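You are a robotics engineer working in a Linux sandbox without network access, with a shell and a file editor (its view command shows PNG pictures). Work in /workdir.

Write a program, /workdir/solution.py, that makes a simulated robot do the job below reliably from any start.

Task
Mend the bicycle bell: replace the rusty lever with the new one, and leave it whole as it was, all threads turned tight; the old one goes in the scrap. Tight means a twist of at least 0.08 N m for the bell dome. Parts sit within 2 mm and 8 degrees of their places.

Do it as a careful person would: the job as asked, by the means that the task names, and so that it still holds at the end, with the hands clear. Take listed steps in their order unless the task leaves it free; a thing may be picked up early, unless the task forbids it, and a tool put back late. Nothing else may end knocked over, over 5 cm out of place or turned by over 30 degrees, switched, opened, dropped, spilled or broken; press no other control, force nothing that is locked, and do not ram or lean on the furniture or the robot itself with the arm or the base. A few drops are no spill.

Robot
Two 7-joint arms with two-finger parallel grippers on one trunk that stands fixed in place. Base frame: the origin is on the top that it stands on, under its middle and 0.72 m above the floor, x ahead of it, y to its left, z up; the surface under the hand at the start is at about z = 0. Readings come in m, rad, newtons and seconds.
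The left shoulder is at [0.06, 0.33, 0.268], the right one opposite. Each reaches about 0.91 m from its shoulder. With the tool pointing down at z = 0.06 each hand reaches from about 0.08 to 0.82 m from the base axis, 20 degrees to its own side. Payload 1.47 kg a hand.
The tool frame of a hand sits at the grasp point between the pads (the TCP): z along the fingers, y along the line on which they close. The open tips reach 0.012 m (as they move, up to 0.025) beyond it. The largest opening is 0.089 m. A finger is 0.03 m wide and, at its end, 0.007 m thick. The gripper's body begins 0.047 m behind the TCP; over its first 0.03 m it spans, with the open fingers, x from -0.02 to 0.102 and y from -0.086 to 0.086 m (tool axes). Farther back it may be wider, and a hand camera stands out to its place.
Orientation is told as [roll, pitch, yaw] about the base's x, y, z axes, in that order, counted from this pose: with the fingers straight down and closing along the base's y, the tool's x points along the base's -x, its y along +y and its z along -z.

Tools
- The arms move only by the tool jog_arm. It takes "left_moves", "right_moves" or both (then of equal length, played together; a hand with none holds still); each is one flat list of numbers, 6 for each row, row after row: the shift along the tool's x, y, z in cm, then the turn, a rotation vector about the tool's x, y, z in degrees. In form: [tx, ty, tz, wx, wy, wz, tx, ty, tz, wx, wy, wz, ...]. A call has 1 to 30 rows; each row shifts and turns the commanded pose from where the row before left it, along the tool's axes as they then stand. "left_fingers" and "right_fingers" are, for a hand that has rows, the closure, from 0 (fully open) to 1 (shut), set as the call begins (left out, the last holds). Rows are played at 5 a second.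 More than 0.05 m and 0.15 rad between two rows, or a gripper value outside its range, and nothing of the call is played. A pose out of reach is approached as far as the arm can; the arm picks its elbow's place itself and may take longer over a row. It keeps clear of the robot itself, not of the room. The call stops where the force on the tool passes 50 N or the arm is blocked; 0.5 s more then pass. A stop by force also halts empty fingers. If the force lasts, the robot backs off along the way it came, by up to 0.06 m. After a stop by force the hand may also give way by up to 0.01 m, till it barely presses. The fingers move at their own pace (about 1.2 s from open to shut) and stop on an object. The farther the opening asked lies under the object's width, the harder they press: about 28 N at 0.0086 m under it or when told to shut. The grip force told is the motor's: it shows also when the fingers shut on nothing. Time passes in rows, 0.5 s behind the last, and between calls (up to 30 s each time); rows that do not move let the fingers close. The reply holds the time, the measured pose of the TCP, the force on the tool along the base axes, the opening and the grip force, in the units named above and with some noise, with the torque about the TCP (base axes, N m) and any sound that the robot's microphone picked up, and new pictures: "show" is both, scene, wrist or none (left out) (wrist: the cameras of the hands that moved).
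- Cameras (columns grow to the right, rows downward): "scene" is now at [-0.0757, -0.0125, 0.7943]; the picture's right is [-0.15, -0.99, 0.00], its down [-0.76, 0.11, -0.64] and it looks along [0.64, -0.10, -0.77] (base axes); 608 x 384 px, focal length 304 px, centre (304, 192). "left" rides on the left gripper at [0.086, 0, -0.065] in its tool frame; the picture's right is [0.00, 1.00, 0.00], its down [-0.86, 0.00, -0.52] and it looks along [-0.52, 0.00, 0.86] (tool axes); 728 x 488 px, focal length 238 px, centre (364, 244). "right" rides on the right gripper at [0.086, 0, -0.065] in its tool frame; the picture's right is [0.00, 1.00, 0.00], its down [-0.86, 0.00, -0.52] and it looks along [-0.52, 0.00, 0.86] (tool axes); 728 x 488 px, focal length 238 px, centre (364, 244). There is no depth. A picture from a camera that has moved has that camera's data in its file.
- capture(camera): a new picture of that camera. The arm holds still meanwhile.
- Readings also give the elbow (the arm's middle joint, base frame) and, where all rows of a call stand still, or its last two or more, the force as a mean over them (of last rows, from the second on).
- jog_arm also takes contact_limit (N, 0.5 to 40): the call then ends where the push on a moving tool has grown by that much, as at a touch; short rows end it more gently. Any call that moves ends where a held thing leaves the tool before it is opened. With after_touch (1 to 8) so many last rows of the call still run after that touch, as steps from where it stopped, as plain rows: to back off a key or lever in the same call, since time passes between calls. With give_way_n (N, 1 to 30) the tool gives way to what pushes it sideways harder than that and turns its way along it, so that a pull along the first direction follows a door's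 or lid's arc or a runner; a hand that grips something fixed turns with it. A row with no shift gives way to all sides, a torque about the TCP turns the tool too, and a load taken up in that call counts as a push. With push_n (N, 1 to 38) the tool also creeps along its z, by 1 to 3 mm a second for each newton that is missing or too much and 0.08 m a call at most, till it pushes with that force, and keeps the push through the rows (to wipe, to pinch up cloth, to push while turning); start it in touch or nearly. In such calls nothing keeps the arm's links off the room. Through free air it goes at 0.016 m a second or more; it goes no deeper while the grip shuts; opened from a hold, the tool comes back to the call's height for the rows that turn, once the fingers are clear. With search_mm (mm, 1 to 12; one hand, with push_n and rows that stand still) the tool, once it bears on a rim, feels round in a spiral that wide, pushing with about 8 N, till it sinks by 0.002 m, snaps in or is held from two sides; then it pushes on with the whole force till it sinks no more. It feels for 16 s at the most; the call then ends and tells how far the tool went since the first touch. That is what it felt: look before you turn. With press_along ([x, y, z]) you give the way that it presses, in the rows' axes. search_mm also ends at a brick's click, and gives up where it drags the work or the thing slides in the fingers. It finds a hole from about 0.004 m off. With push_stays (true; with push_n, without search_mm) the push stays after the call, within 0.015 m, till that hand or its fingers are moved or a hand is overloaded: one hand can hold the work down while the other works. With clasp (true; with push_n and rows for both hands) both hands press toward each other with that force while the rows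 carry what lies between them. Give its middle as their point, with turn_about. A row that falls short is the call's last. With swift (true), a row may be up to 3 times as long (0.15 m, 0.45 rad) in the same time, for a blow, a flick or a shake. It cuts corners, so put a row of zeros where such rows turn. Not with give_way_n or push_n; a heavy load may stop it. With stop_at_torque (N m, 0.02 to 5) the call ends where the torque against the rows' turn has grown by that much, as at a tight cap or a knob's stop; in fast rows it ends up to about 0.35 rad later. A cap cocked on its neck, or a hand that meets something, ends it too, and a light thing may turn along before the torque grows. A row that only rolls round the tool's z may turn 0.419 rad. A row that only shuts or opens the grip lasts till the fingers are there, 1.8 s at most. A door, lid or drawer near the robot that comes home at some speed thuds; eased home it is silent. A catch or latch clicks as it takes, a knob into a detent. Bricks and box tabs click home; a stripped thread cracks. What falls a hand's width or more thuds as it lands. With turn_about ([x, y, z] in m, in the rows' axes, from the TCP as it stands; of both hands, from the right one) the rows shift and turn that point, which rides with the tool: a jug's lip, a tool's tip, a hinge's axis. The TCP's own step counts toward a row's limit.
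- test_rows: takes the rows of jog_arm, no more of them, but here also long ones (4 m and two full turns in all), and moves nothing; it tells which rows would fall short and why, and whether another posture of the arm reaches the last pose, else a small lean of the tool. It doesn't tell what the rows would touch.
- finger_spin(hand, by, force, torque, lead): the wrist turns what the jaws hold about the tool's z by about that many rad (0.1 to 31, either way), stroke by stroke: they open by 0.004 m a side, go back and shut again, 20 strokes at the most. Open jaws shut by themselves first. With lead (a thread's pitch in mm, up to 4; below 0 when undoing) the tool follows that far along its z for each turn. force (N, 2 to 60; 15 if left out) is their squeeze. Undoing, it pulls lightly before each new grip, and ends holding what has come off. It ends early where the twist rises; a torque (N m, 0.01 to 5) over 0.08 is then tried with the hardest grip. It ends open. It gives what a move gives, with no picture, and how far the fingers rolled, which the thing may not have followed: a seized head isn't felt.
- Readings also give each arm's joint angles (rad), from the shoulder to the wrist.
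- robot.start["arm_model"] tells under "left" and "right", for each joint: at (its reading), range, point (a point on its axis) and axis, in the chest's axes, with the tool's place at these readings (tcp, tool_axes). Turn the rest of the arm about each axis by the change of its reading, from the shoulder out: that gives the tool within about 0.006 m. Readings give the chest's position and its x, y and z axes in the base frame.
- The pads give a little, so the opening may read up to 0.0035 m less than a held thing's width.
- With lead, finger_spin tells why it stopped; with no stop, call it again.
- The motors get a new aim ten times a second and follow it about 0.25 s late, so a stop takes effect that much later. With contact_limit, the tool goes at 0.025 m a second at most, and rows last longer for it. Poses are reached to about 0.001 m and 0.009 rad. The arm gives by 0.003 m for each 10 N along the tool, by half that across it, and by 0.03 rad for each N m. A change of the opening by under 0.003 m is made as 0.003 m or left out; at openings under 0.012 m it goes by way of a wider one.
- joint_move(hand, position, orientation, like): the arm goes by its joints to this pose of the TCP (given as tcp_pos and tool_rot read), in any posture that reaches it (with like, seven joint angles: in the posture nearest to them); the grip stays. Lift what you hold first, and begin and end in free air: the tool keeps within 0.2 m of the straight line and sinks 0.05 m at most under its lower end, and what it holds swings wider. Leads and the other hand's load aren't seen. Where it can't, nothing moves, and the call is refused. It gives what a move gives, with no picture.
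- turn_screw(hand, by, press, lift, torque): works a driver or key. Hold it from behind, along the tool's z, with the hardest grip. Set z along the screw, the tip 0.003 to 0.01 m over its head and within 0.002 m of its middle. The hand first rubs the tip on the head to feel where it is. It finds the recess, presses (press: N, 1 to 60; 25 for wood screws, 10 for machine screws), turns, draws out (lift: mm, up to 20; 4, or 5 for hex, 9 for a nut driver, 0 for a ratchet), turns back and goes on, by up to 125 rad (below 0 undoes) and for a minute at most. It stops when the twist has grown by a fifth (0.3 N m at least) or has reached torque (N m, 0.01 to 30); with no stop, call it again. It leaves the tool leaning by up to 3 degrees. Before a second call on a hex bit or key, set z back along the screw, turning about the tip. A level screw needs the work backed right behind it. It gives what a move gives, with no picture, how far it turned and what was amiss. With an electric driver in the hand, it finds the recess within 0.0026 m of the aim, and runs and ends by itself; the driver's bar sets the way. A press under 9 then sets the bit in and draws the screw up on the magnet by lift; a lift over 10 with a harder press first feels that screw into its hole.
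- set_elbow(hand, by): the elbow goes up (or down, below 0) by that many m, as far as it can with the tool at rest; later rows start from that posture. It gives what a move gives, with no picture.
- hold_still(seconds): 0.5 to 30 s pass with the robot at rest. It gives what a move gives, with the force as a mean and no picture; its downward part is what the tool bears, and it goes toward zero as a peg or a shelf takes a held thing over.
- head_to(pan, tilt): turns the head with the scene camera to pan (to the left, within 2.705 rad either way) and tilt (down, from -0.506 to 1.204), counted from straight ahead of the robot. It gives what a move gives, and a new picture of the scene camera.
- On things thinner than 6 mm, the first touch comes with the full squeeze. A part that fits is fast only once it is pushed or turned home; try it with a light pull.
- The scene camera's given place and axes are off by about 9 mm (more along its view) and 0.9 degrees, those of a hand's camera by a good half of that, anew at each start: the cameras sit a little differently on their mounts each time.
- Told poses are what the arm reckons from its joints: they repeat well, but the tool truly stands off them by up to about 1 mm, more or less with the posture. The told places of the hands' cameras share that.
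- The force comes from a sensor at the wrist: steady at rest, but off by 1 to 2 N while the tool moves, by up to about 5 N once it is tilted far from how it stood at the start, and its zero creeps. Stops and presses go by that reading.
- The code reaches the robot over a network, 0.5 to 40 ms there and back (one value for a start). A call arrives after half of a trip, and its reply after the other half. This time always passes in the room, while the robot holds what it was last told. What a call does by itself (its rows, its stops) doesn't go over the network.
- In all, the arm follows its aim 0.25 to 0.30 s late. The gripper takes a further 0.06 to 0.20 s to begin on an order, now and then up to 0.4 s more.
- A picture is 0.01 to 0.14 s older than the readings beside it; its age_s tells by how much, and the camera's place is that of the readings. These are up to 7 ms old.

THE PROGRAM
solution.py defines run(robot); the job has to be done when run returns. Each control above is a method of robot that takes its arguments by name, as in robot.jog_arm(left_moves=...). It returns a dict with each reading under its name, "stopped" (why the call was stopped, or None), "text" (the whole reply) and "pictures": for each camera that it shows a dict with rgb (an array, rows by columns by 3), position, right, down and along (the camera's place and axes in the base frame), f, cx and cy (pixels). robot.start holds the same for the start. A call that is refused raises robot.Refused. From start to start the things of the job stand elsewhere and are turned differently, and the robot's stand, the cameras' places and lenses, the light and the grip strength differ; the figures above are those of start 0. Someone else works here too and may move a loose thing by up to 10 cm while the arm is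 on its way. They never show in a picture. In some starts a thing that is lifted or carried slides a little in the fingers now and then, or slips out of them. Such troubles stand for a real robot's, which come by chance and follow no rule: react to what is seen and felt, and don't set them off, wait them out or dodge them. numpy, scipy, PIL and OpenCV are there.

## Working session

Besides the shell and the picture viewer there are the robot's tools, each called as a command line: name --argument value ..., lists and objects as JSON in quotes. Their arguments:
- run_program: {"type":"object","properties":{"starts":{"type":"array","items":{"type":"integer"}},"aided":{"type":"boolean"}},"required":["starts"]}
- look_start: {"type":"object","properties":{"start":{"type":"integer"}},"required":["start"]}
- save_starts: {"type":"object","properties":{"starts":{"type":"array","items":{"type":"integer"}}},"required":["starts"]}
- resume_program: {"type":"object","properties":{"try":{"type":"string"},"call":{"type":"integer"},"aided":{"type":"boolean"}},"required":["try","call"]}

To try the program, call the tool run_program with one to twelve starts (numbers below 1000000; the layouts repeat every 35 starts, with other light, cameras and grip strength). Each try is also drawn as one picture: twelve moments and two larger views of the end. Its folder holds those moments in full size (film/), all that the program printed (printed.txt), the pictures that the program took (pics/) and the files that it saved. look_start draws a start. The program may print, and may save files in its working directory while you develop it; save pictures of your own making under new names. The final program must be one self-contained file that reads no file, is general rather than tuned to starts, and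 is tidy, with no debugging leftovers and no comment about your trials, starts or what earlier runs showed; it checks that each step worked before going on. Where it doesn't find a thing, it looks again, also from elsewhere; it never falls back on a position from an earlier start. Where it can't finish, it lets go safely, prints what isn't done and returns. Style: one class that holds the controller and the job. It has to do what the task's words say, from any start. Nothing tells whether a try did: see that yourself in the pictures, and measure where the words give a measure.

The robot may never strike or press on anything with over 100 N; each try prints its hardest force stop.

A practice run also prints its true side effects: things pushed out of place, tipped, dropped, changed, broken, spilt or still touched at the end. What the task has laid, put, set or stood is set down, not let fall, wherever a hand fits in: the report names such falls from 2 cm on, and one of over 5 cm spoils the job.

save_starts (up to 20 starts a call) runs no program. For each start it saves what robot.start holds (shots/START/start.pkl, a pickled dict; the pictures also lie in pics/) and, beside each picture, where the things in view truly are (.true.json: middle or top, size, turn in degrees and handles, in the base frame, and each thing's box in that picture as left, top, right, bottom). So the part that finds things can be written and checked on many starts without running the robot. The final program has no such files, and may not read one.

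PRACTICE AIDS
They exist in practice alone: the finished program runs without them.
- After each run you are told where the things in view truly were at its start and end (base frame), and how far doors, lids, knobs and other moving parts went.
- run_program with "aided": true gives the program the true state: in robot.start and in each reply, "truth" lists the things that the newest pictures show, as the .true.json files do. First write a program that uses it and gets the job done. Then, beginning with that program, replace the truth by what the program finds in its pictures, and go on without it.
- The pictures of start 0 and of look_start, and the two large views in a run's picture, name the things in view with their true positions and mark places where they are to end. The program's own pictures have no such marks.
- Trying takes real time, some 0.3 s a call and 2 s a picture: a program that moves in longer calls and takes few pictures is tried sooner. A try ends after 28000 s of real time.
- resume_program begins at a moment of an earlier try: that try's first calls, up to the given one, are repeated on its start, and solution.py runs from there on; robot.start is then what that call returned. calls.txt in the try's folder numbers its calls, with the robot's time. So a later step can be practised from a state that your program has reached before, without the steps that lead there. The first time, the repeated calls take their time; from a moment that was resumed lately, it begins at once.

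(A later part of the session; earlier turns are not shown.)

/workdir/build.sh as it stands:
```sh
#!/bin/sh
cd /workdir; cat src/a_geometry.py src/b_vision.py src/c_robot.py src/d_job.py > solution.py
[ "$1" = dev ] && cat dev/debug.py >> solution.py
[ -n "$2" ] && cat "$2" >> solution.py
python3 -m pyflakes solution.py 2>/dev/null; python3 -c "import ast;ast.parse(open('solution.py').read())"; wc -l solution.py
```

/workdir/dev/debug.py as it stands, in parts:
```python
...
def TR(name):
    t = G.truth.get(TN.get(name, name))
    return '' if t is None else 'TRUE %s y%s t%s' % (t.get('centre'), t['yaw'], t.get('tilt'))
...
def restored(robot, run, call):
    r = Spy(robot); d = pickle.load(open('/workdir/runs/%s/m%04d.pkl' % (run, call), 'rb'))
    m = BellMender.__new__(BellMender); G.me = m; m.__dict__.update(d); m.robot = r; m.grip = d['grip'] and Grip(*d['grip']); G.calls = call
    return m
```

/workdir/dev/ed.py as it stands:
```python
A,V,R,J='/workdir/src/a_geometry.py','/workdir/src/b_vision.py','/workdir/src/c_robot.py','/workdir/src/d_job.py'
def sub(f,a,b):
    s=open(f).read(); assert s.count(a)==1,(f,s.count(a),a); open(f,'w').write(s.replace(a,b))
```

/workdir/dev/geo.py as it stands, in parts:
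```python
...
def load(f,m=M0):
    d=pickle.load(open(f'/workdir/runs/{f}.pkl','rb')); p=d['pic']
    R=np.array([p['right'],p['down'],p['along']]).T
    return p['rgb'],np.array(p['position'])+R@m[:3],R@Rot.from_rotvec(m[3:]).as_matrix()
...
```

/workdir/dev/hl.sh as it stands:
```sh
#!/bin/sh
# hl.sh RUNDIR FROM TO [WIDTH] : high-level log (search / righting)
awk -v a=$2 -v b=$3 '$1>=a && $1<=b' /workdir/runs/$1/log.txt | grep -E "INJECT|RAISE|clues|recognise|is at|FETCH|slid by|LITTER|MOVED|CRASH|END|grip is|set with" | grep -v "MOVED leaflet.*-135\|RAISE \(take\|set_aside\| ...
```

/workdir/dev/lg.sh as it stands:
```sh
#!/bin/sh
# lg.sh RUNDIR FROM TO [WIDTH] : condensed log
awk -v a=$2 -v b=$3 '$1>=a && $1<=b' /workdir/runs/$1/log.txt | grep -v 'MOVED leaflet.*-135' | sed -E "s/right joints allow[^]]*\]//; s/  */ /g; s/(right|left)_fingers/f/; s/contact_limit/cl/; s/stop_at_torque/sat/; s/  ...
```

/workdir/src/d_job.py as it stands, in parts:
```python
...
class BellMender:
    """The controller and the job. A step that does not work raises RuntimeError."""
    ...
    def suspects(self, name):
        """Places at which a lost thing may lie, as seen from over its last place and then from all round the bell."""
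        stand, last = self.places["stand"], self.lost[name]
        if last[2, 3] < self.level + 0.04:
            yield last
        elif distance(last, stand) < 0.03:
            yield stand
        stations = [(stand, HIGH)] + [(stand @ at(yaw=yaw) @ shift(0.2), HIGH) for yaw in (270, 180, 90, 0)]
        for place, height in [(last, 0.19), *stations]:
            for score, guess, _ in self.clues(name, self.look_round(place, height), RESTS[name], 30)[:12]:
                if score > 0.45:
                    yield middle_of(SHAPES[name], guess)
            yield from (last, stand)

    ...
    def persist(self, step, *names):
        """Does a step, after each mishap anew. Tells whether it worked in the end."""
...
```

```bash
cd /workdir; python3 --version; cat >> dev/debug.py <<'EOF'

import sys as _sys
COV = set()
def _line(frame, event, arg):
    if event == 'line': COV.add(frame.f_lineno)
    return _line
_run2 = run
def run(robot):
    _sys.settrace(lambda frame, event, arg: _line if frame.f_code.co_filename.endswith('solution.py') and frame.f_code.co_firstlineno > 500 and frame.f_code.co_name[0] != '<' else None)
    try: _run2(robot)
    finally: _sys.settrace(None); pickle.dump(COV, open('cov.pkl', 'wb'))
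EOF
cat > dev/cov.py <<'EOF'
import glob,pickle,ast,os
seen=set()
def keyed(text):
    out={}; L=text.split('\n')
    for fn in ast.walk(ast.parse(text.split('# ======== dev only')[0])):
        if isinstance(fn,ast.FunctionDef) and fn.lineno>500:
            for s in ast.walk(fn):
                if isinstance(s,ast.stmt) and s is not fn and not (isinstance(s,ast.Expr) and isinstance(s.value,ast.Constant)):
                    body=getattr(s,'body',None); end=body[0].lineno-1 if body else s.end_lineno
                    prev=L[s.lineno-2].strip() if L[s.lineno-1].strip() in('return','continue','break','return True','return False') else ''
                    for n in range(s.lineno,max(end,s.lineno)+1): out[n]=(fn.name,L[s.lineno-1].strip(),prev)
    return out
cache={}
for f in glob.glob('/workdir/runs/*/cov.pkl'):
    t=open(os.path.dirname(f)+'/solution.py').read(); k=cache.setdefault(t,None) or keyed(t); cache[t]=k
    seen|={k[n] for n in pickle.load(open(f,'rb')) if n in k}
now=keyed(''.join(open(f).read() for f in sorted(glob.glob('/workdir/src/*.py'))))
for k in dict.fromkeys(now[n] for n in sorted(now)):
    if k not in seen and not k[1].startswith('raise'): print(k[0],':',k[1][:100],'<-',k[2][:50])
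EOF
./build.sh dev
```

```text
Python 3.13.15
1771 solution.py
```

run_program --starts '[132,70,203,202,237,272,207,208,209,210,211,212]' --aided true

```text
start 132: the program ran to its end; ended at 577 s after 364 calls; force stops 0; side effects: none; picture: runs/042_start132/film.png
truly, at the start (base frame, m): new lever middle [0.551, -0.063, 0.007], turned 119.0 degrees; bell dome middle [0.438, 0.127, 0.084], turned 45.0 degrees; rusty lever middle [0.454, 0.104, 0.073], turned 45.0 degrees; bikebell scrap top [0.615, 0.318, 0.004], turned 45.0 degrees; leaflet middle [0.212, 0.237, 0.133], turned 43.0 degrees; scrap middle [0.615, 0.318, 0.012], turned 45.0 degrees
truly, at the end (base frame, m): new lever middle [0.454, 0.104, 0.073], turned 45.0 degrees; bell dome middle [0.438, 0.127, 0.084], turned 50.0 degrees; rusty lever middle [0.616, 0.318, 0.011], turned 77.0 degrees; bikebell scrap top [0.615, 0.318, 0.004], turned 45.0 degrees; leaflet middle [0.228, 0.227, 0.133], turned 45.0 degrees; scrap middle [0.615, 0.318, 0.012], turned 45.0 degrees
Mishap: the dome slipped out of the fingers.
Mishap: the gear slipped out of the fingers.
The bell is mended and the rusty lever is in the scrap.

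start 70: the program ran to its end; ended at 437 s after 283 calls; force stops 0; side effects: none; picture: runs/042_start70/film.png
truly, at the start (base frame, m): new lever middle [0.392, -0.171, 0.007], turned 112.0 degrees; bell dome middle [0.55, -0.07, 0.084], turned 0.0 degrees; rusty lever middle [0.544, -0.098, 0.073], turned 0.0 degrees; bikebell scrap top [0.81, -0.06, 0.004], turned 0.0 degrees; leaflet middle [0.628, 0.165, 0.133], turned 5.0 degrees
truly, at the end (base frame, m): new lever middle [0.543, -0.098, 0.073], turned -3.0 degrees; bell dome middle [0.55, -0.07, 0.084], turned 4.0 degrees; rusty lever middle [0.813, -0.059, 0.011], turned -12.0 degrees; bikebell scrap top [0.81, -0.06, 0.004], turned 0.0 degrees; leaflet middle [0.628, 0.165, 0.133], turned 5.0 degrees; scrap middle [0.81, -0.06, 0.012], turned 0.0 degrees
The bell is mended and the rusty lever is in the scrap.

start 203: the program ran to its end; ended at 701 s after 480 calls; force stops 0; side effects: none; picture: runs/042_start203/film.png
truly, at the start (base frame, m): new lever middle [0.528, 0.041, 0.007], turned -2.0 degrees; bell dome middle [0.55, -0.07, 0.084], turned 0.0 degrees; rusty lever middle [0.544, -0.098, 0.073], turned 0.0 degrees; bikebell scrap top [0.81, -0.06, 0.004], turned 0.0 degrees; leaflet middle [0.644, 0.225, 0.133], turned 2.0 degrees
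truly, at the end (base frame, m): new lever middle [0.544, -0.098, 0.073], turned 0.0 degrees; bell dome middle [0.55, -0.07, 0.084], turned 91.0 degrees; rusty lever middle [0.813, -0.059, 0.011], turned -12.0 degrees; bikebell scrap top [0.81, -0.06, 0.004], turned 0.0 degrees; scrap middle [0.81, -0.06, 0.012], turned 0.0 degrees; leaflet middle [0.645, 0.226, 0.133], turned 1.0 degrees
Mishap: the gear slipped out of the fingers.
Mishap: the striker has slid in the fingers.
Mishap: the dome is not where it was.
Mishap: the dome has slid in the fingers.
The bell is mended and the rusty lever is in the scrap.

start 202: the program ran to its end; ended at 456 s after 279 calls; force stops 0; side effects: none; picture: runs/042_start202/film.png
truly, at the start (base frame, m): new lever middle [0.551, -0.063, 0.007], turned 119.0 degrees; bell dome middle [0.438, 0.127, 0.084], turned 45.0 degrees; rusty lever middle [0.454, 0.104, 0.073], turned 45.0 degrees; bikebell scrap top [0.615, 0.318, 0.004], turned 45.0 degrees; leaflet middle [0.212, 0.237, 0.133], turned 43.0 degrees; scrap middle [0.615, 0.318, 0.012], turned 45.0 degrees
truly, at the end (base frame, m): new lever middle [0.454, 0.104, 0.073], turned 45.0 degrees; bell dome middle [0.438, 0.127, 0.084], turned 50.0 degrees; rusty lever middle [0.615, 0.318, 0.011], turned 76.0 degrees; bikebell scrap top [0.615, 0.318, 0.004], turned 45.0 degrees; leaflet middle [0.216, 0.232, 0.133], turned 45.0 degrees; scrap middle [0.615, 0.318, 0.012], turned 45.0 degrees
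The bell is mended and the rusty lever is in the scrap.

start 237: the program ran to its end; ended at 601 s after 384 calls; force stops 0; side effects: none; picture: runs/042_start237/film.png
truly, at the start (base frame, m): new lever middle [0.551, -0.063, 0.007], turned 119.0 degrees; bell dome middle [0.438, 0.127, 0.084], turned 45.0 degrees; rusty lever middle [0.454, 0.104, 0.073], turned 45.0 degrees; bikebell scrap top [0.615, 0.318, 0.004], turned 45.0 degrees; leaflet middle [0.212, 0.237, 0.133], turned 43.0 degrees
truly, at the end (base frame, m): new lever middle [0.454, 0.103, 0.073], turned 44.0 degrees; bell dome middle [0.438, 0.127, 0.084], turned 48.0 degrees; rusty lever middle [0.616, 0.319, 0.011], turned 76.0 degrees; bikebell scrap top [0.615, 0.318, 0.004], turned 45.0 degrees; leaflet middle [0.228, 0.227, 0.133], turned 45.0 degrees; scrap middle [0.615, 0.318, 0.012], turned 45.0 degrees
Mishap: the fingers did not get hold of the striker.
The bell is mended and the rusty lever is in the scrap.

start 272: the program ran to its end; ended at 505 s after 322 calls; force stops 0; side effects: none; picture: runs/042_start272/film.png
truly, at the start (base frame, m): new lever middle [0.551, -0.063, 0.007], turned 119.0 degrees; bell dome middle [0.438, 0.127, 0.084], turned 45.0 degrees; rusty lever middle [0.454, 0.104, 0.073], turned 45.0 degrees; bikebell scrap top [0.615, 0.318, 0.004], turned 45.0 degrees; leaflet middle [0.212, 0.237, 0.133], turned 43.0 degrees; scrap middle [0.615, 0.318, 0.012], turned 45.0 degrees
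truly, at the end (base frame, m): new lever middle [0.454, 0.104, 0.073], turned 45.0 degrees; bell dome middle [0.438, 0.127, 0.084], turned 48.0 degrees; rusty lever middle [0.615, 0.318, 0.011], turned 76.0 degrees; bikebell scrap top [0.615, 0.318, 0.004], turned 45.0 degrees; leaflet middle [0.228, 0.227, 0.133], turned 45.0 degrees; scrap middle [0.615, 0.318, 0.012], turned 45.0 degrees
The bell is mended and the rusty lever is in the scrap.

start 207: the program ran to its end; ended at 470 s after 308 calls; force stops 0; side effects: none; picture: runs/042_start207/film.png
truly, at the start (base frame, m): new lever middle [0.5, -0.234, 0.007], turned 48.0 degrees; bell dome middle [0.55, -0.07, 0.084], turned 0.0 degrees; rusty lever middle [0.544, -0.098, 0.073], turned 0.0 degrees; bikebell scrap top [0.81, -0.06, 0.004], turned 0.0 degrees
truly, at the end (base frame, m): new lever middle [0.544, -0.098, 0.073], turned -2.0 degrees; bell dome middle [0.55, -0.07, 0.084], turned -25.0 degrees; rusty lever middle [0.813, -0.06, 0.011], turned -10.0 degrees; bikebell scrap top [0.81, -0.06, 0.004], turned 0.0 degrees; scrap middle [0.81, -0.06, 0.012], turned 0.0 degrees; leaflet middle [0.67, 0.236, 0.133], turned 13.0 degrees
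Mishap: the fingers did not get hold of the new lever.
The bell is mended and the rusty lever is in the scrap.

start 208: the program ran to its end; ended at 442 s after 295 calls; force stops 0; side effects: none; picture: runs/042_start208/film.png
truly, at the start (base frame, m): new lever middle [0.188, -0.251, 0.007], turned -21.0 degrees; bell dome middle [0.28, -0.3, 0.084], turned -90.0 degrees; rusty lever middle [0.252, -0.294, 0.073], turned -90.0 degrees; bikebell scrap top [0.29, -0.56, 0.004], turned -90.0 degrees; scrap middle [0.29, -0.56, 0.012], turned -90.0 degrees; leaflet middle [0.5, -0.275, 0.133], turned -97.0 degrees
truly, at the end (base frame, m): new lever middle [0.252, -0.294, 0.073], turned -90.0 degrees; bell dome middle [0.28, -0.3, 0.084], turned -85.0 degrees; rusty lever middle [0.288, -0.559, 0.011], turned -151.0 degrees; bikebell scrap top [0.29, -0.56, 0.004], turned -90.0 degrees; leaflet middle [0.5, -0.275, 0.133], turned -97.0 degrees; scrap middle [0.29, -0.56, 0.012], turned -90.0 degrees
The bell is mended and the rusty lever is in the scrap.

start 209: the program ran to its end; ended at 663 s after 428 calls; force stops 0; side effects: none; picture: runs/042_start209/film.png
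truly, at the start (base frame, m): new lever middle [0.155, -0.2, 0.007], turned 6.0 degrees; bell dome middle [0.28, -0.3, 0.084], turned -90.0 degrees; rusty lever middle [0.252, -0.294, 0.073], turned -90.0 degrees; bikebell scrap top [0.29, -0.56, 0.004], turned -90.0 degrees; leaflet middle [0.466, -0.206, 0.133], turned -98.0 degrees; scrap middle [0.29, -0.56, 0.012], turned -90.0 degrees
truly, at the end (base frame, m): new lever middle [0.252, -0.294, 0.073], turned -90.0 degrees; bell dome middle [0.28, -0.3, 0.084], turned -88.0 degrees; rusty lever middle [0.288, -0.56, 0.011], turned -152.0 degrees; bikebell scrap top [0.29, -0.56, 0.004], turned -90.0 degrees; leaflet middle [0.466, -0.206, 0.133], turned -98.0 degrees; scrap middle [0.29, -0.56, 0.012], turned -90.0 degrees
Mishap: the gear slipped out of the fingers.
Mishap: the fingers did not get hold of the gear.
Mishap: the gear slipped out of the fingers.
Mishap: the dome has slid in the fingers.
The bell is mended and the rusty lever is in the scrap.

start 210: the program ran to its end; ended at 865 s after 586 calls; force stops 0; side effects: none; picture: runs/042_start210/film.png
truly, at the start (base frame, m): new lever middle [0.392, -0.171, 0.007], turned 112.0 degrees; bell dome middle [0.55, -0.07, 0.084], turned 0.0 degrees; rusty lever middle [0.544, -0.098, 0.073], turned 0.0 degrees; bikebell scrap top [0.81, -0.06, 0.004], turned 0.0 degrees; leaflet middle [0.628, 0.165, 0.133], turned 5.0 degrees
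truly, at the end (base frame, m): new lever middle [0.544, -0.098, 0.073], turned 0.0 degrees; striker middle [0.55, -0.07, 0.075], turned 0.0 degrees; bell dome middle [0.55, -0.07, 0.084], turned 2.0 degrees; rusty lever middle [0.811, -0.059, 0.011], turned -9.0 degrees; bikebell scrap top [0.81, -0.06, 0.004], turned 0.0 degrees; leaflet middle [0.628, 0.165, 0.133], turned 5.0 degrees; scrap middle [0.81, -0.06, 0.012], turned 0.0 degrees
Mishap: the fingers did not get hold of the striker.
Mishap: the dome has slid in the fingers.
The bell is mended and the rusty lever is in the scrap.

start 211: the program ran to its end; ended at 447 s after 300 calls; force stops 0; side effects: none; picture: runs/042_start211/film.png
truly, at the start (base frame, m): new lever middle [0.214, -0.209, 0.007], turned -155.0 degrees; bell dome middle [0.28, -0.3, 0.084], turned -90.0 degrees; rusty lever middle [0.252, -0.294, 0.073], turned -90.0 degrees; bikebell scrap top [0.29, -0.56, 0.004], turned -90.0 degrees; scrap middle [0.29, -0.56, 0.012], turned -90.0 degrees; leaflet middle [0.56, -0.322, 0.133], turned -75.0 degrees
truly, at the end (base frame, m): new lever middle [0.252, -0.294, 0.073], turned -89.0 degrees; bell dome middle [0.28, -0.3, 0.084], turned -85.0 degrees; rusty lever middle [0.288, -0.56, 0.011], turned -152.0 degrees; bikebell scrap top [0.29, -0.56, 0.004], turned -90.0 degrees; leaflet middle [0.56, -0.322, 0.133], turned -75.0 degrees; scrap middle [0.29, -0.56, 0.012], turned -90.0 degrees
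The bell is mended and the rusty lever is in the scrap.

start 212: the program ran to its end; ended at 585 s after 392 calls; force stops 0; side effects: none; picture: runs/042_start212/film.png
truly, at the start (base frame, m): new lever middle [0.538, 0.09, 0.007], turned -49.0 degrees; bell dome middle [0.509, 0.269, 0.084], turned 45.0 degrees; rusty lever middle [0.525, 0.245, 0.073], turned 45.0 degrees; bikebell scrap top [0.686, 0.46, 0.004], turned 45.0 degrees; leaflet middle [0.365, 0.476, 0.133], turned 58.0 degrees
truly, at the end (base frame, m): new lever middle [0.525, 0.245, 0.073], turned 44.0 degrees; bell dome middle [0.509, 0.269, 0.084], turned 51.0 degrees; rusty lever middle [0.686, 0.459, 0.011], turned -20.0 degrees; bikebell scrap top [0.686, 0.46, 0.004], turned 45.0 degrees; leaflet middle [0.365, 0.476, 0.133], turned 58.0 degrees; scrap middle [0.686, 0.46, 0.012], turned 45.0 degrees
Mishap: the gear slipped out of the fingers.
The bell is mended and the rusty lever is in the scrap.
```

```bash
cd /workdir
python3 dev/verdict.py 042 | cut -c1-120; python3 dev/cov.py; sh dev/hl.sh 042_start210 150 600 130 | grep -v " ~ \|clues" | head -40
```

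```text
042_start70 L0 ok  283 y+1 
042_start132 L27 ok  364 y+56 the dome slipped out of the fingers; the gear slipped out of the fingers
042_start202 L27 ok  279 y+2 
042_start203 L28 ok  480 y-170 the gear slipped out of the fingers; the striker has slid in the fingers; the dome is not
042_start207 L32 ok  308 y-16 the fingers did not get hold of the new lever
042_start208 L33 ok  295 y+1 
042_start209 L34 ok  428 y-33 the gear slipped out of the fingers; the fingers did not get hold of the gear; the gear sl
042_start210 L0 ok  586 y+1 the fingers did not get hold of the striker; the dome has slid in the fingers
042_start211 L1 ok  300 y+1 
042_start212 L2 ok  392 y+4 the gear slipped out of the fingers
042_start237 L27 ok  384 y+1 the fingers did not get hold of the striker
042_start272 L27 ok  322 y+3 
find_leaflet : return None <- 
clear : return False <- if points[:, 2].min() < self.level or arms[:, 2].m
route : return None <- 
look_with_head : for hand in HANDS: <- 
look_with_head : self.stand_aside(hand) <- 
look_with_head : return [view_of(self.robot.head_to(pan=pan, tilt=0.95)["pictures"]["scene"]) for pan in (0.0, -0.8,  <- 
find_bell : score, place = self.spot_bell(self.look_with_head()) <- 
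find_bell : continue <- if place is None:
find_bell : score = 0.0 <- 
feel_dome : break <- return height
locate : self.lost[name] = self.places["stand"] <- 
inspect : place = place @ at(z=12.1) @ DOWN <- 
tip_over : start, back = self.tool(), self.carried()[1][:3, 2] * [-1, -1, 0] <- 
tip_over : step = pose(back / np.linalg.norm(back) * 0.01) <- 
tip_over : for _ in range(6): <- 
tip_over : onward = step @ self.tool() <- 
tip_over : if onward[2, 3] > start[2, 3] - 5 * MM and self.clear([shift(z=7 * MM) @ onward], self.width()): <- 
tip_over : self.slide(onward, 1 * MM, push_n=9, press_along=(-start[2, :3]).tolist()) <- 
lay_down : self.tip_over() <- 
lay_down : self.rise(LIFT) <- 
unscrew : self.wind_back(grip, STROKE) <- 
unscrew : self.stroke(grip, -STROKE, 7.5 * DEG, stop_at_torque=0.06) <- 
tighten : return False <- return True
scrap : return <- if self.in_tray(name):
slip_on : self.stay(5, push_n=5, search_mm=3, press_along=down) <- 
slip_on : break <- return
recover : self.let_go(self.tool() @ self.held) <- 
persist : return False <- print(f"Mishap: {mishap}.")
give_up : try: <- 
give_up : if self.load: <- 
give_up : self.touch_down(shift(z=self.level - bottom_of(*self.carried())) @ self.tool(), 6 * MM, 6 * MM) <- 
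give_up : self.let_go(self.tool() @ self.held) <- 
give_up : self.withdraw() <- 
give_up : print(f"Mishap: {mishap}.") <- 
mend : self.give_up() <- 
mend : print("Not done:", "; ".join(text.format(*names) for text, _, *names in steps[index:])) <- 
mend : return <- print("Not done:", "; ".join(text.format(*names) f
152 MOVED rusty lever [0.809,-0.06,0.022] -6 24 -> [0.811,-0.059,0.011] -9 0
197 MOVED striker [0.64,-0.16,0.009] -11 0 -> [0.637,-0.178,0.01] -11 168
198 MOVED striker [0.637,-0.178,0.01] -11 168 -> [0.617,-0.259,0.005] -33 84
199 RAISE close_on the fingers did not get hold of the striker
222 recognise [30,31,32,33] 0.00 None
252 recognise [38,39,40,41] 0.16 (552 -70 65 y0 t0)
359 recognise [66,67,68,69] 0.00 None
390 recognise [74,75,76,77] 0.83 (611 -266 4 y146 t83)
390 is at (611 -266 4 y-33 t83) tilt 84 mid (620 -253 5 y0 t0) False TRUE [0.617,-0.259,0.005] y-33 t84
394 FETCH striker
411 MOVED striker [0.64,-0.16,0.013] 16 1 -> [0.646,-0.17,0.005] 16 84
431 recognise [81,82,83,84] 0.76 (642 -161 3 y16 t84)
431 is at (642 -161 3 y16 t84) tilt 84 mid (647 -172 4 y0 t0) False TRUE [0.646,-0.17,0.005] y16 t84
431 FETCH striker
446 slid by [0 -1 -1 -0 0 0] TRUE [0.641,-0.161,0.047] y-163 t0
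452 MOVED striker [0.642,-0.162,0.013] -164 0 -> [0.642,-0.162,0.009] -164 1
495 slid by [-0 -0 -3 -0 3 0] TRUE [0.55,-0.071,0.115] y-5 t3
495 RAISE measure_load the dome has slid in the fingers
586 END real 888 s cpu 77
```

```bash
cd /workdir; sh dev/hl.sh 042_start210 200 392 200 | grep "clues"; sh dev/lg.sh 042_start210 200 392 | grep -o "look v[0-9]*" | tr '\n' ' '; echo; sh dev/lg.sh 042_start207 120 260 | grep "MOVED\|fit gear.*share 0.[789]" | awk '!s[$1]++' | cut -c1-150; sh dev/lg.sh 036_start47 60 150 | grep "RAISE\|UNSCREW\|is at\|look v" | head -12 | cut -c1-120; tail -22 runs/037_start47/solution.py; head -3 runs/037_start47/calls.txt | cut -c1-150
```

```text
237 clues striker 0.42(611 -267 4 y150 t83) 0.26(307 -405 2 y-60 t38) 0.23(626 -412 17 y120 t0) TRUE [0.617,-0.259,0.005] y-33 t84
266 clues striker 0.32(606 -239 2 y-60 t38) 0.26(-84 36 17 y60 t0) 0.24(946 -245 2 y60 t38) TRUE [0.617,-0.259,0.005] y-33 t84
280 clues striker 0.28(327 -416 2 y-30 t38) 0.19(450 -417 4 y30 t83) 0.18(613 -265 4 y150 t83) TRUE [0.617,-0.259,0.005] y-33 t84
295 clues striker 0.23(234 -408 2 y-60 t38) 0.19(-113 -20 17 y120 t0) 0.16(-18 26 17 y90 t0) TRUE [0.617,-0.259,0.005] y-33 t84
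310 clues striker 0.22(266 -402 2 y-60 t38) 0.17(946 8 17 y0 t0) 0.15(947 -53 2 y90 t38) TRUE [0.617,-0.259,0.005] y-33 t84
324 clues striker 0.33(614 -265 4 y150 t83) 0.27(279 -415 2 y-30 t38) 0.24(516 -419 4 y60 t83) TRUE [0.617,-0.259,0.005] y-33 t84
374 clues striker 0.52(612 -267 4 y150 t83) 0.32(278 -411 -0 y0 t0) 0.30(778 -63 2 y-30 t38) TRUE [0.617,-0.259,0.005] y-33 t84
look v30 look v31 look v32 look v33 look v34 look v35 look v36 look v37 look v38 look v39 look v40 look v41 look v42 look v43 look v44 look v45 look v46 look v47 look v48 look v49 look v50 look v51 look v52 look v53 look v54 look v55 look v56 look v57 look v58 look v59 look v60 look v61 look v62 look v63 look v64 look v65 look v66 look v67 look v68 look v69 look v70 look v71 look v72 look v73 look v74 look v75 look v76 look v77 
 122 177.2 fit gear v15 share 0.72 (565.0 -73.6 66.3 y164.5 t0.0) moved [0.1 -0.2 1.2 0.0 0.0 -0.0] TRUE [0.565, -0.073, 0.072] y0.0 t0
 125 180.1 MOVED double gear [0.565, -0.073, 0.072] 0.0 0 -> [0.565, -0.074, 0.072] 3.0 0
 129 186.3 fit gear v16 share 0.86 (419.2 -120.0 34.8 y167.7 t0.7) moved [0.2 -0.2 0.3 -0.1 0.8 -0.0] TRUE [0.419, -0.12, 0.041] y7.0 t0
 135 194.2 fit gear v17 share 0.93 (419.2 -119.7 -0.9 y168.3 t0.0) moved [0.9 -0.0 0.0 0.0 0.0 -0.0] TRUE [0.42, -0.12, 0.006] y7.0 t0
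 150 214.8 MOVED rusty lever [0.809, -0.061, 0.023] -6.0 25 -> [0.813, -0.06, 0.011] -10.0 0
 155 218.2 MOVED new lever [0.5, -0.234, 0.007] 48.0 0 -> [0.499, -0.224, 0.007] 48.0 0
 157 221.8 MOVED new lever [0.499, -0.224, 0.007] 48.0 0 -> [0.491, -0.18, 0.007] 54.0 0
 203 295.9 fit gear v30 share 0.84 (418.8 -119.3 -0.9 y168.3 t0.0) moved [0.5 -0.3 0.0 0.0 0.0 -0.0] TRUE [0.42, -0.12, 0.006] y7.0 t0
 208 301.2 fit gear v31 share 0.81 (418.0 -119.1 43.6 y168.3 t0.3) moved [0.0 -0.2 -0.5 -0.1 -0.3 -0.0] TRUE [0.419, -0.12, 0.051] y7.0 t0
 211 304.2 fit gear v32 share 0.86 (566.1 -73.6 99.2 y164.7 t0.5) moved [0.1 -0.1 -0.0 -0.1 -0.7 0.0] TRUE [0.566, -0.074, 0.106] y3.0 t0
 218 316.0 fit gear v33 share 0.76 (565.2 -73.7 65.6 y164.5 t0.0) moved [-0.0 -0.1 0.5 0.0 0.0 -0.0] TRUE [0.565, -0.073, 0.072] y2.0 t0
 233 336.7 MOVED double gear [0.565, -0.073, 0.072] 2.0 0 -> [0.565, -0.073, 0.072] -16.0 0
 93 146.6 RAISE take the dome slipped out of the fingers
 93 146.6 RAISE set_aside the dome slipped out of the fingers
 102 162.1 look v9
 106 166.5 look v10
 110 170.9 look v11
 114 175.4 look v12
 114 175.4 is at (550.2 -70.1 73.6 y-110.1 t0.0) tilt 0 mid (550.2 -70.1 86.3 y0.0 t0.0) True TRUE [0.55, -0.07, 0.086] 
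 118 181.9 look v13
 121 186.2 UNSCREW
    m = BellMender.__new__(BellMender); G.me = m; m.__dict__.update(d); m.robot = r; m.grip = d['grip'] and Grip(*d['grip']); G.calls = call
    return m

def run(robot):
    m = restored(robot, '036_start47', 118); m.state = robot.start
    grip = m.good_grips('dome')[0]
    def T(s): print(s, P(m.tool()), np.round(m.state['right_ft_force'], 1), m.torque(), 'w%.1f' % (m.width() * 1000), m.state['stopped'] and m.state['stopped'][:40], TR('dome'), [x for x in m.state['text'].split('\n') if 'sound' in x or 'hear' in x or 'microph' in x])
    def see(s): T(s); m.look(); print('   ', TR('dome'))
    see('start')
    for k in range(4):
        m.spin(5 * DEG, 2.5 * DEG); T('ccw')
    see('')
    m.stay(opening=grip.opening); m.slide(m.places['dome'] @ grip.tool); m.stay(opening=grip.shut)
    for k in range(5):
        m.spin(-5 * DEG, 2.5 * DEG); T('cw')
    see('')
    for k in range(7):
        m.spin(5 * DEG, 2.5 * DEG); T('ccw')
    see('')
    for k in range(5):
        m.rise(1.5 * MM); T('pull')
    see('')
1 3.1 s jog_arm
2 6.8 s joint_move
3 7.5 s jog_arm
```

```bash
cd /workdir; sed -n '/^def colour_masks/,/^def view_of/p;/^def sightings/,$p' src/b_vision.py
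```

```text
def colour_masks(rgb):
    """For each colour of the palette, the pixels that may show it."""
    smooth = cv2.GaussianBlur(rgb, (0, 0), 0.7)
    hue, saturation, value = cv2.split(cv2.cvtColor(smooth, cv2.COLOR_RGB2HSV))
    green = 1 - smooth[..., 0] / np.maximum(smooth[..., 1], 1)
    table = (hue > 70) & (hue < 185) & (saturation > 0.04) & (saturation < 0.45) & (value > 50)
    table &= green > 0.4 * (np.percentile(green[table], 85) if table.any() else 0)
    vivid = (saturation > 0.4) & (value > 35)
    hue = (hue + 30) % 360 - 30
    return np.stack([table,
                     vivid & (hue < 11),
                     vivid & (hue > 28) & (hue < 62),
                     vivid & (hue > 205) & (hue < 250) & (value > 60),
                     vivid & (hue > 7) & (hue < 32),
                     ~table & ~vivid & (value > 110),
                     ~table & ~vivid,
                     ~table,
                     ~table & (value < 100),
                     value >= 0])


def camera_of(picture):
    axes = np.array([picture["right"], picture["down"], picture["along"]], float).T
    return pose(picture["position"], Rotation.from_matrix(axes).as_matrix())


def view_of(picture, carrier=np.eye(4), mount=None, covers=()):
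def sightings(view, solids, poses, others, near, radius):
    """Where a body may stand, by its colours: (score, pose) pairs, the best first.

    poses are those to try, apart from their place on the table; it is looked for within the
    radius about the point near.
    """
    known = paint(view, [*others, *view.covers], (0, 0), view.size)
    explained = (known > 0) & np.take_along_axis(view.masks, known[None], 0)[0]
    masks = view.masks & ~explained
    masks[0] |= explained
    key = view.masks[PALETTE.index(solids[0].colour)]
    taken = cv2.dilate((key & explained).astype(np.uint8), np.ones((3, 3)))
    _, _, stats, middles = cv2.connectedComponentsWithStats((key & (taken == 0)).astype(np.uint8))
    centre = solids[0].corners.mean(0)
    sides = np.sort(np.ptp(solids[0].corners, axis=0))
    span = np.ptp(corners_of(solids), axis=0).max()
    blobs = []
    for area, middle in zip(stats[1:, cv2.CC_STAT_AREA], middles[1:]):
        point = on_level(view, middle, apply(poses[0], centre)[2])
        depth = np.linalg.norm(point - view.camera[:3, 3])
        scale = view.focal / depth
        if (np.linalg.norm(point[:2] - near[:2]) < radius + span / 2
                and max(0.12 * sides[1] * sides[2] * scale ** 2, 4) < area < 3 * (span * scale) ** 2
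                and cast(view, [middle], others)[0][0] > depth - 8 * MM):
            blobs.append((-area / scale ** 2, *middle))
    found = []
    for _, *middle in sorted(blobs)[:6]:
        tries = []
        for stance in poses:
            spot = apply(stance, centre)
            score, offset = overlay(view, masks, solids, pose(on_level(view, middle, spot[2]) - spot) @ stance)
            tries.append((score, pose(on_level(view, middle + offset, spot[2]) - spot) @ stance))
        found += sorted(tries, key=lambda pair: -pair[0])[:1]
    return sorted(found, key=lambda pair: -pair[0])


def cast(view, pixels, bodies):
    """The distance and the colour of the first solid that each pixel shows."""
    rays = rays_of(view, pixels)
    depth, colour = np.full(len(rays), np.inf), np.zeros(len(rays), int)
    for solids, place in bodies:
        origin, local = apply(inverse(place), view.camera[:3, 3]), rays @ place[:3, :3]
        for piece in solids:
            reach = entry(piece, origin, local)
            colour[reach < depth] = PALETTE.index(piece.colour)
            depth = np.minimum(depth, reach)
    return depth, colour


def outline(view, solids, place, others):
    """The visible colour edges of a body: points in its frame, their normals, and the colours on both sides."""
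    points, normals, inner = [], [], []
    for piece in solids:
        pixels = project(view, apply(place, piece.corners))
        ring = cv2.convexHull(pixels.astype(np.float32), returnPoints=False)[:, 0]
        ring = np.append(ring, ring[0])
        sides = np.diff(pixels[ring], axis=0)
        run = np.append(0, np.cumsum(np.linalg.norm(sides, axis=1)))
        stops = np.arange(1, run[-1], max(2, run[-1] / 200))
        side = sides[np.searchsorted(run, stops, "right") - 1]
        points.append(np.stack([np.interp(stops, run, axis) for axis in piece.corners[ring].T], 1))
        normals.append(side[:, ::-1] * [1, -1] / np.linalg.norm(side, axis=1, keepdims=True))
        inner.append(np.full(len(stops), PALETTE.index(piece.colour)))
    points, normals, inner = (np.concatenate(column) for column in (points, normals, inner))
    world = apply(place, points)
    pixels = project(view, world)
    bodies = [(solids, place), *others, *view.covers]
    outer = cast(view, pixels + 1.5 * normals, bodies)[1]
    keep = inside(view, pixels) & (outer != inner) & (cast(view, pixels - 1.5 * normals, bodies)[1] == inner)
    keep &= cast(view, pixels, bodies)[0] > np.linalg.norm(world - view.camera[:3, 3], axis=1) - 1.5 * MM
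    for side in (-3, 3):
        keep &= np.isinf(cast(view, pixels + side * normals, view.covers)[0])
    return points[keep], normals[keep], inner[keep], outer[keep]


def edge_strength(view, spots, normals, change):
    """How much the picture changes across each spot in the way that the change of colour expects."""
    def sample(offset):
        grid = np.ascontiguousarray(spots + offset, np.float32)
        return cv2.remap(view.rgb, grid, None, cv2.INTER_LINEAR, borderMode=cv2.BORDER_REPLICATE)

    across, along = 0.75 * normals[:, None], 0.6 * normals[:, None, ::-1] * [1, -1]
    step = sum(sample(side + across) - sample(side - across) for side in (along, -along)) / 2
    lighter = change.mean(1, keepdims=True)
    tint = change - lighter
    vivid = np.linalg.norm(tint, axis=1, keepdims=True)
    light = np.where(np.abs(lighter) > 70, step.mean(2) * np.sign(lighter), np.abs(step.mean(2)))
    return np.einsum("nkc,nc->nk", step, tint / np.maximum(vivid, 20)) + light * np.where(vivid > 60, 0.25, 0.8)


def match(view, solids, place, others, reach):
    """Pairs a body's edges with those of the picture: points, normals, pixels and weights."""
    points, normals, inner, outer = outline(view, solids, place, others)
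    if not len(points):
        return points, normals, normals, np.zeros(0)
    pixels = project(view, apply(place, points))
    offsets = np.arange(-reach, reach + 0.1, 0.5)
    spots = pixels[:, None] + offsets[:, None] * normals[:, None]
    strength = edge_strength(view, spots, normals, RGB[outer] - RGB[inner])
    found = (strength * np.exp(-0.5 * (offsets / reach) ** 2)).argmax(1)
    best = np.clip(found, 1, len(offsets) - 2)
    before, peak, after = (strength[np.arange(len(best)), best + k] for k in (-1, 0, 1))
    fraction = np.clip((after - before) / np.maximum(2 * (2 * peak - before - after), 1e-3), -1, 1)
    weight = np.clip((peak - 4) / 25, 0, 1) * (found == best)
    return points, normals, pixels + (offsets[best] + 0.5 * fraction)[:, None] * normals, weight


def fit(views, solids, place, spread, others=(), reaches=(5, 3, 2, 2), axes=None, mount=None, guesses=None):
    """Moves a body till its edges lie on those of the pictures.

    spread tells how far it may shift (mm) and turn (degrees) in the given axes, else in its own. With a
    mount, that of the camera is fitted too. guesses tell where each picture by itself shows the body.
    Returns the pose, the share of the outline that was found, and the mount.
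    """
    spread = np.array([*spread, 4, 4, 4, 0.6, 0.6, 0.6]) * np.tile(np.repeat([MM, DEG], 3), 2)
    free = np.diag(spread)[(spread > 0) & (np.arange(12) < (6 if mount is None else 12))]
    numbers, share = np.zeros(len(free)), 0.0
    axes = place if axes is None else axes
    local = inverse(axes) @ place

    def poses(values):
        change = values @ free
        return axes @ nudge(change[:6]) @ local, None if mount is None else mount @ nudge(change[6:])

    def misses(values, matches):
        body, seat = poses(values)
        cameras = [view.camera if mount is None else view.carrier @ seat for view in views]
        return np.concatenate([((project(view, apply(body, points), camera) - pixels) * normals).sum(1)
                               for view, camera, (points, normals, pixels, _) in zip(views, cameras, matches)])

    for reach in reaches:
        bodies, guesses = guesses or [poses(numbers)[0]] * len(views), None
        matches = [match(view, solids, body, others, reach) for view, body in zip(views, bodies)]
        trust = np.concatenate([pairs[3] for pairs in matches])
        if len(trust) < 10:
            return place, 0.0, mount
        for _ in range(4):
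            miss = misses(numbers, matches)
            slopes = np.stack([(misses(numbers + 0.01 * unit, matches) - miss) / 0.01 for unit in np.eye(len(free))], 1)
            weighted = slopes.T * trust / (1 + (miss / (0.3 * reach)) ** 2)
            numbers = numbers - np.linalg.solve(weighted @ slopes + np.eye(len(free)), weighted @ miss + numbers)
        share = np.mean((trust > 0.15) & (np.abs(misses(numbers, matches)) < 1.0))
        if mount is not None:
            for view in views:
                view.camera = view.carrier @ poses(numbers)[1]
    return poses(numbers)[0], share, poses(numbers)[1]


def recognise(views, solids, rests, levels, others, near, guesses=()):
    """How a body lies near a point, from pictures of several sides: how well that fits, and its pose.

    rests are the directions in it that may point up, levels the heights on which it may lie. That it
    leans or hangs on something is believed only if it fits clearly better.
    """
    guesses, results = list(guesses), [(0.0, None)]
    for up, level in product(rests, levels):
        poses = stances(solids, up, level)
        found = [pair for view in views for pair in sightings(view, solids, poses, others, near, 0.04)]
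        guesses += [place for score, place in sorted(found, key=lambda pair: -pair[0])[:2] if score > 0.25]
    for place in guesses:
        for spread, doubt in (((5, 5, 0, 0, 0, 10), 0.0), ((5, 5, 3, 10, 10, 10), 0.1)):
            place, share, _ = fit(views, solids, place, spread, others, (8, 5, 3, 2, 2), middle_of(solids, place))
            if bottom_of(solids, place) > min(levels) - 2.5 * MM:
                results.append((share - doubt, place))
    return max(results, key=lambda result: result[0])
```

```bash
cd /workdir; cat > /tmp/e5.py <<'EOF'
exec(open('/workdir/dev/ed.py').read())
sub(J,'''                if score > 0.45:
                    yield middle_of''','''                if score > 0.3:
                    yield middle_of''')
EOF
python3 /tmp/e5.py; cat > dev/x_caught.py <<'EOF'

def _run(robot):
    m = restored(robot.r, '036_start47', 118); m.state = robot.start
    print(m.persist(m.set_aside, 'dome'), TR('dome'))
    m.places['new lever0'] = None; del m.places['new lever0']
    m.straighten = lambda name: None
    print(m.persist(m.screw_down, 'dome'), TR('dome'))
EOF
./build.sh dev dev/x_caught.py
```

```text
1778 solution.py
```

resume_program --try "036_start47" --call 118 --aided true

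```text
start 47: the program ran to its end; ended at 399 s after 154 calls; force stops 0; side effects: none; picture: runs/043_start47/film.png
truly, at the start (base frame, m): new lever middle [0.379, 0.0, 0.007], turned 48.0 degrees; bell dome middle [0.55, -0.07, 0.084], turned 0.0 degrees; rusty lever middle [0.544, -0.098, 0.073], turned 0.0 degrees; bikebell scrap top [0.81, -0.06, 0.004], turned 0.0 degrees; leaflet middle [0.64, 0.242, 0.133], turned -4.0 degrees
truly, at the end (base frame, m): new lever middle [0.379, 0.0, 0.007], turned 48.0 degrees; double gear middle [0.565, -0.073, 0.072], turned 0.0 degrees; striker middle [0.55, -0.07, 0.075], turned 0.0 degrees; bell dome middle [0.56, -0.179, 0.013], turned -46.0 degrees; rusty lever middle [0.544, -0.098, 0.073], turned 0.0 degrees; bikebell scrap top [0.81, -0.06, 0.004], turned 0.0 degrees; scrap middle [0.81, -0.06, 0.012], turned 0.0 degrees; leaflet middle [0.64, 0.242, 0.133], turned -4.0 degrees
Mishap: the dome slipped out of the fingers.
True TRUE [0.56, -0.179, 0.013] y-46.0 t0
BUG confirm AttributeError("Can't get local object '_run.<locals>.<lambda>'")
BUG pick AttributeError("Can't get local object '_run.<locals>.<lambda>'")
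BUG take AttributeError("Can't get local object '_run.<locals>.<lambda>'")
BUG screw_down AttributeError("Can't get local object '_run.<locals>.<lambda>'")
Mishap: Can't get local object '_run.<locals>.<lambda>'.
BUG inspect AttributeError("Can't get local object '_run.<locals>.<lambda>'")
BUG search AttributeError("Can't get local object '_run.<locals>.<lambda>'")
Mishap: Can't get local object '_run.<locals>.<lambda>'.
BUG inspect AttributeError("Can't get local object '_run.<locals>.<lambda>'")
BUG search AttributeError("Can't get local object '_run.<locals>.<lambda>'")
Mishap: Can't get local object '_run.<locals>.<lambda>'.
BUG inspect AttributeError("Can't get local object '_run.<locals>.<lambda>'")
BUG search AttributeError("Can't get local object '_run.<locals>.<lambda>'")
Mishap: Can't get local object '_run.<locals>.<lambda>'.
BUG inspect AttributeError("Can't get local object '_run.<locals>.<lambda>'")
BUG search AttributeError("Can't get local object '_run.<locals>.<lambda>'")
Mishap: Can't get local object '_run.<locals>.<lambda>'.
BUG inspect AttributeError("Can't get local object '_run.<locals>.<lambda>'")
BUG search AttributeError("Can't get local object '_run.<locals>.<lambda>'")
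Mishap: Can't get local object '_run.<locals>.<lambda>'.
BUG inspect AttributeError("Can't get local object '_run.<locals>.<lambda>'")
BUG search AttributeError("Can't get local object '_run.<locals>.<lambda>'")
Mishap: Can't get local object '_run.<locals>.<lambda>'.
BUG inspect AttributeError("Can't get local object '_run.<locals>.<lambda>'")
BUG search AttributeError("Can't get local object '_run.<locals>.<lambda>'")
Mishap: Can't get local object '_run.<locals>.<lambda>'.
BUG inspect AttributeError("Can't get local object '_run.<locals>.<lambda>'")
BUG search AttributeError("Can't get local object '_run.<locals>.<lambda>'")
Mishap: Can't get local object '_run.<locals>.<lambda>'.
BUG inspect AttributeError("Can't get local object '_run.<locals>.<lambda>'")
BUG search AttributeError("Can't get local object '_run.<locals>.<lambda>'")
Mishap: Can't get local object '_run.<locals>.<lambda>'.
False TRUE [0.56, -0.179, 0.013] y-46.0 t0
```

```bash
cd /workdir; sh dev/lg.sh 043_start47 118 160 | grep -v " fit \| ~ " | cut -c1-150 | head -34
```

```text
 118 0.0 SET_ASIDE dome
 118 0.0 TAKE dome
 118 0.0 REACH_SEAT dome
 120 183.2 . r 3 {f: 0.24} (550.3 -69.7 158.6 y-109.8 t0.2) F [-0.5 0.9 -0.1] Tz 0.0 w68.0 
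 120 183.2 CONFIRM dome
 121 183.2 look v0
 121 183.2 -> confirm True
 121 183.2 CLOSE_ON dome
 122 184.3 . r 2 {f: 0.24} (549.6 -70.5 128.2 y-110.3 t0.3) F [0.3 0.4 -0.3] Tz 0.0 w68.0 
 123 186.0 . r 6 {cl: 4} (550.7 -70.0 98.7 y-110.3 t0.2) F [-0.7 0.3 0.3] Tz 0.02 w68.0 
 124 187.2 . r 1 {f: 0.47} (550.4 -69.8 98.7 y-110.2 t0.3) F [-1.6 0.7 0.6] Tz 0.02 w57.5 
 124 187.2 UNSCREW
 125 188.8 . r 3 {f: 0.24} (550.8 -70.2 98.5 y-155.3 t0.3) F [-0.5 0.6 0.2] Tz 0.01 w68.0 
 126 189.5 . r 1 (549.9 -69.3 96.1 y-154.7 t0.2) F [-0.5 1. 0.] Tz 0.01 w68.0 
 127 191.7 . r 5 {f: 0.47} (549.8 -69.7 96.4 y-65.2 t0.4) F [-1.8 -0.1 1.] Tz -0.3 w56.8 
 128 192.7 . r 1 {f: 0.24} (549.8 -69.6 96.4 y-64.7 t0.4) F [-0.2 0.6 -0.1] Tz -0.01 w68.0 
 129 193.4 . r 1 (550.7 -70.0 95.5 y-65.2 t0.1) F [-0.7 0.4 0.1] Tz 0.02 w68.0 
 130 196.0 . r 7 {sat: 0.06, f: 0.47} (550.0 -70.4 95.6 y-110.0 t0.2) F [-0.5 0.8 0.] Tz 0.03 w56.0 
 131 197.6 . r 3 {f: 0.24} (550.9 -70.0 96.0 y-155.4 t0.2) F [0. 0.6 0.] Tz 0.01 w67.5 
 132 198.3 . r 1 (549.3 -70.4 95.7 y-155.1 t0.2) F [-0.2 0.8 0.] Tz 0.01 w67.5 
 133 200.5 . r 5 {f: 0.47} (549.9 -70.9 96.0 y-64.8 t0.2) F [0.3 0.2 0.1] Tz 0.01 w58.0 
 134 201.8 . r 4 {cl: 2.5} (549.3 -70.2 99.5 y-65.0 t0.2) F [-0.1 0.7 -0.7] Tz 0.01 w58.0 
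 135 204.2 . r 8 {cl: 10} (549.7 -70.1 135.2 y-65.1 t0.2) F [-0.5 0.5 -0.6] Tz 0.01 w46.5 STOP 8 : the held thing left the tool; the commanded pose is
 135 204.2 RAISE take the dome slipped out of the fingers
 135 204.2 RAISE set_aside the dome slipped out of the fingers
 135 204.2 RECOVER dome
 136 205.2 . r 1 {f: 0.35} (549.7 -70.2 135.2 y-65.1 t0.2) F [-0.6 0.6 -0.5] Tz 0.01 w57.5 
 137 206.8 . r 5 {cl: 10} (549.3 -70.0 160.4 y-65.1 t0.2) F [-0.6 1. -0.3] Tz 0.01 w57.5 
 137 206.8 USE right
 138 207.5 . l 1 (170.0 565.8 450.4 y-115.1 t0.3) F [-0.3 0.6 0.] Tz 0.01 w88.7 
 139 208.3 . l joint 0 (169.8 565.9 450.4 y-115.1 t0.3) F [-0.2 0.6 0.4] Tz 0.0 w88.7 
 140 210.3 . r 7 (549.7 -70.1 359.1 y-65.1 t0.2) F [-0.6 0.2 -0.3] Tz 0.03 w57.5 
 141 215.2 . r joint 0 (519.9 -86.7 359.5 y73.0 t0.3) F [-0.3 0.5 -0.4] Tz 0.01 w57.5 
 141 215.2 SEARCH dome
```

```bash
cd /workdir; cat > dev/x_paths.py <<'EOF'

X = SimpleNamespace(first=True)
_spot = BellMender.spot_bell
def spot_bell(self, views):
    if X.first: X.first = False; return 0.0, None
    return _spot(self, views)
BellMender.spot_bell = spot_bell
def locate(self, name, views): self.lost[name] = self.places['stand']
BellMender.locate = locate
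ATTEMPTS = 2
_slip_on = BellMender.slip_on
def slip_on(self, name, seat):
    if name == 'gear': raise RuntimeError('injected failure')
    return _slip_on(self, name, seat)
BellMender.slip_on = slip_on
EOF
./build.sh dev dev/x_paths.py
```

```text
1786 solution.py
```

run_program --starts '[213,215,216,307]' --aided true

```text
start 213: the program ran to its end; ended at 605 s after 490 calls; force stops 0; side effects: none; picture: runs/044_start213/film.png
truly, at the start (base frame, m): new lever middle [0.344, -0.133, 0.007], turned -54.0 degrees; bell dome middle [0.28, -0.3, 0.084], turned -90.0 degrees; rusty lever middle [0.252, -0.294, 0.073], turned -90.0 degrees; bikebell scrap top [0.29, -0.56, 0.004], turned -90.0 degrees; scrap middle [0.29, -0.56, 0.012], turned -90.0 degrees; leaflet middle [0.573, -0.303, 0.133], turned -82.0 degrees
truly, at the end (base frame, m): new lever middle [0.252, -0.294, 0.073], turned -89.0 degrees; double gear middle [0.277, -0.315, 0.072], turned -79.0 degrees; striker middle [0.381, -0.401, 0.009], turned -112.0 degrees; bell dome middle [0.381, -0.301, 0.013], turned -89.0 degrees; bikebell scrap top [0.29, -0.56, 0.004], turned -90.0 degrees; scrap middle [0.29, -0.56, 0.012], turned -90.0 degrees; leaflet middle [0.573, -0.303, 0.133], turned -82.0 degrees
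Mishap: injected failure.
Mishap: injected failure.
Not done: fit the gear; fit the striker; screw the dome on tight; set the new lever straight

start 215: the program ran to its end; ended at 436 s after 312 calls; force stops 0; side effects: none; picture: runs/044_start215/film.png
truly, at the start (base frame, m): new lever middle [0.559, -0.186, 0.007], turned 148.0 degrees; bell dome middle [0.55, -0.07, 0.084], turned 0.0 degrees; rusty lever middle [0.544, -0.098, 0.073], turned 0.0 degrees; bikebell scrap top [0.81, -0.06, 0.004], turned 0.0 degrees; leaflet middle [0.626, 0.211, 0.133], turned -14.0 degrees
truly, at the end (base frame, m): new lever middle [0.544, -0.098, 0.073], turned 0.0 degrees; double gear middle [0.566, -0.143, 0.006], turned -11.0 degrees; striker middle [0.46, -0.16, 0.009], turned -5.0 degrees; bell dome middle [0.541, 0.04, 0.013], turned 11.0 degrees; rusty lever middle [0.813, -0.058, 0.011], turned -11.0 degrees; bikebell scrap top [0.81, -0.06, 0.004], turned 0.0 degrees; scrap middle [0.81, -0.06, 0.012], turned 0.0 degrees; leaflet middle [0.626, 0.211, 0.133], turned -14.0 degrees
Mishap: injected failure.
Mishap: the fingers did not get hold of the gear.
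Not done: fit the gear; fit the striker; screw the dome on tight; set the new lever straight

start 216: the program ran to its end; ended at 440 s after 316 calls; force stops 0; side effects: none; picture: runs/044_start216/film.png
truly, at the start (base frame, m): new lever middle [0.632, 0.147, 0.007], turned -18.0 degrees; bell dome middle [0.509, 0.269, 0.084], turned 45.0 degrees; rusty lever middle [0.525, 0.245, 0.073], turned 45.0 degrees; bikebell scrap top [0.686, 0.46, 0.004], turned 45.0 degrees; leaflet middle [0.368, 0.444, 0.133], turned 55.0 degrees; scrap middle [0.686, 0.46, 0.012], turned 45.0 degrees
truly, at the end (base frame, m): new lever middle [0.525, 0.245, 0.073], turned 46.0 degrees; double gear middle [0.522, 0.277, 0.072], turned 132.0 degrees; striker middle [0.64, 0.26, 0.009], turned 47.0 degrees; bell dome middle [0.54, 0.16, 0.013], turned 35.0 degrees; rusty lever middle [0.686, 0.459, 0.011], turned 69.0 degrees; bikebell scrap top [0.686, 0.46, 0.004], turned 45.0 degrees; leaflet middle [0.368, 0.444, 0.133], turned 55.0 degrees; scrap middle [0.686, 0.46, 0.012], turned 45.0 degrees
Mishap: injected failure.
Mishap: injected failure.
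Not done: fit the gear; fit the striker; screw the dome on tight; set the new lever straight

start 307: the program ran to its end; ended at 544 s after 396 calls; force stops 0; side effects: none; picture: runs/044_start307/film.png
truly, at the start (base frame, m): new lever middle [0.551, -0.063, 0.007], turned 119.0 degrees; bell dome middle [0.438, 0.127, 0.084], turned 45.0 degrees; rusty lever middle [0.454, 0.104, 0.073], turned 45.0 degrees; bikebell scrap top [0.615, 0.318, 0.004], turned 45.0 degrees; leaflet middle [0.212, 0.237, 0.133], turned 43.0 degrees
truly, at the end (base frame, m): new lever middle [0.454, 0.104, 0.073], turned 45.0 degrees; double gear middle [0.451, 0.136, 0.072], turned 45.0 degrees; striker middle [0.439, 0.001, 0.009], turned 32.0 degrees; bell dome middle [0.519, 0.061, 0.013], turned 45.0 degrees; rusty lever middle [0.616, 0.318, 0.011], turned 76.0 degrees; bikebell scrap top [0.615, 0.318, 0.004], turned 45.0 degrees; leaflet middle [0.228, 0.227, 0.133], turned 45.0 degrees; scrap middle [0.615, 0.318, 0.012], turned 45.0 degrees
Mishap: injected failure.
Mishap: injected failure.
Not done: fit the gear; fit the striker; screw the dome on tight; set the new lever straight
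```

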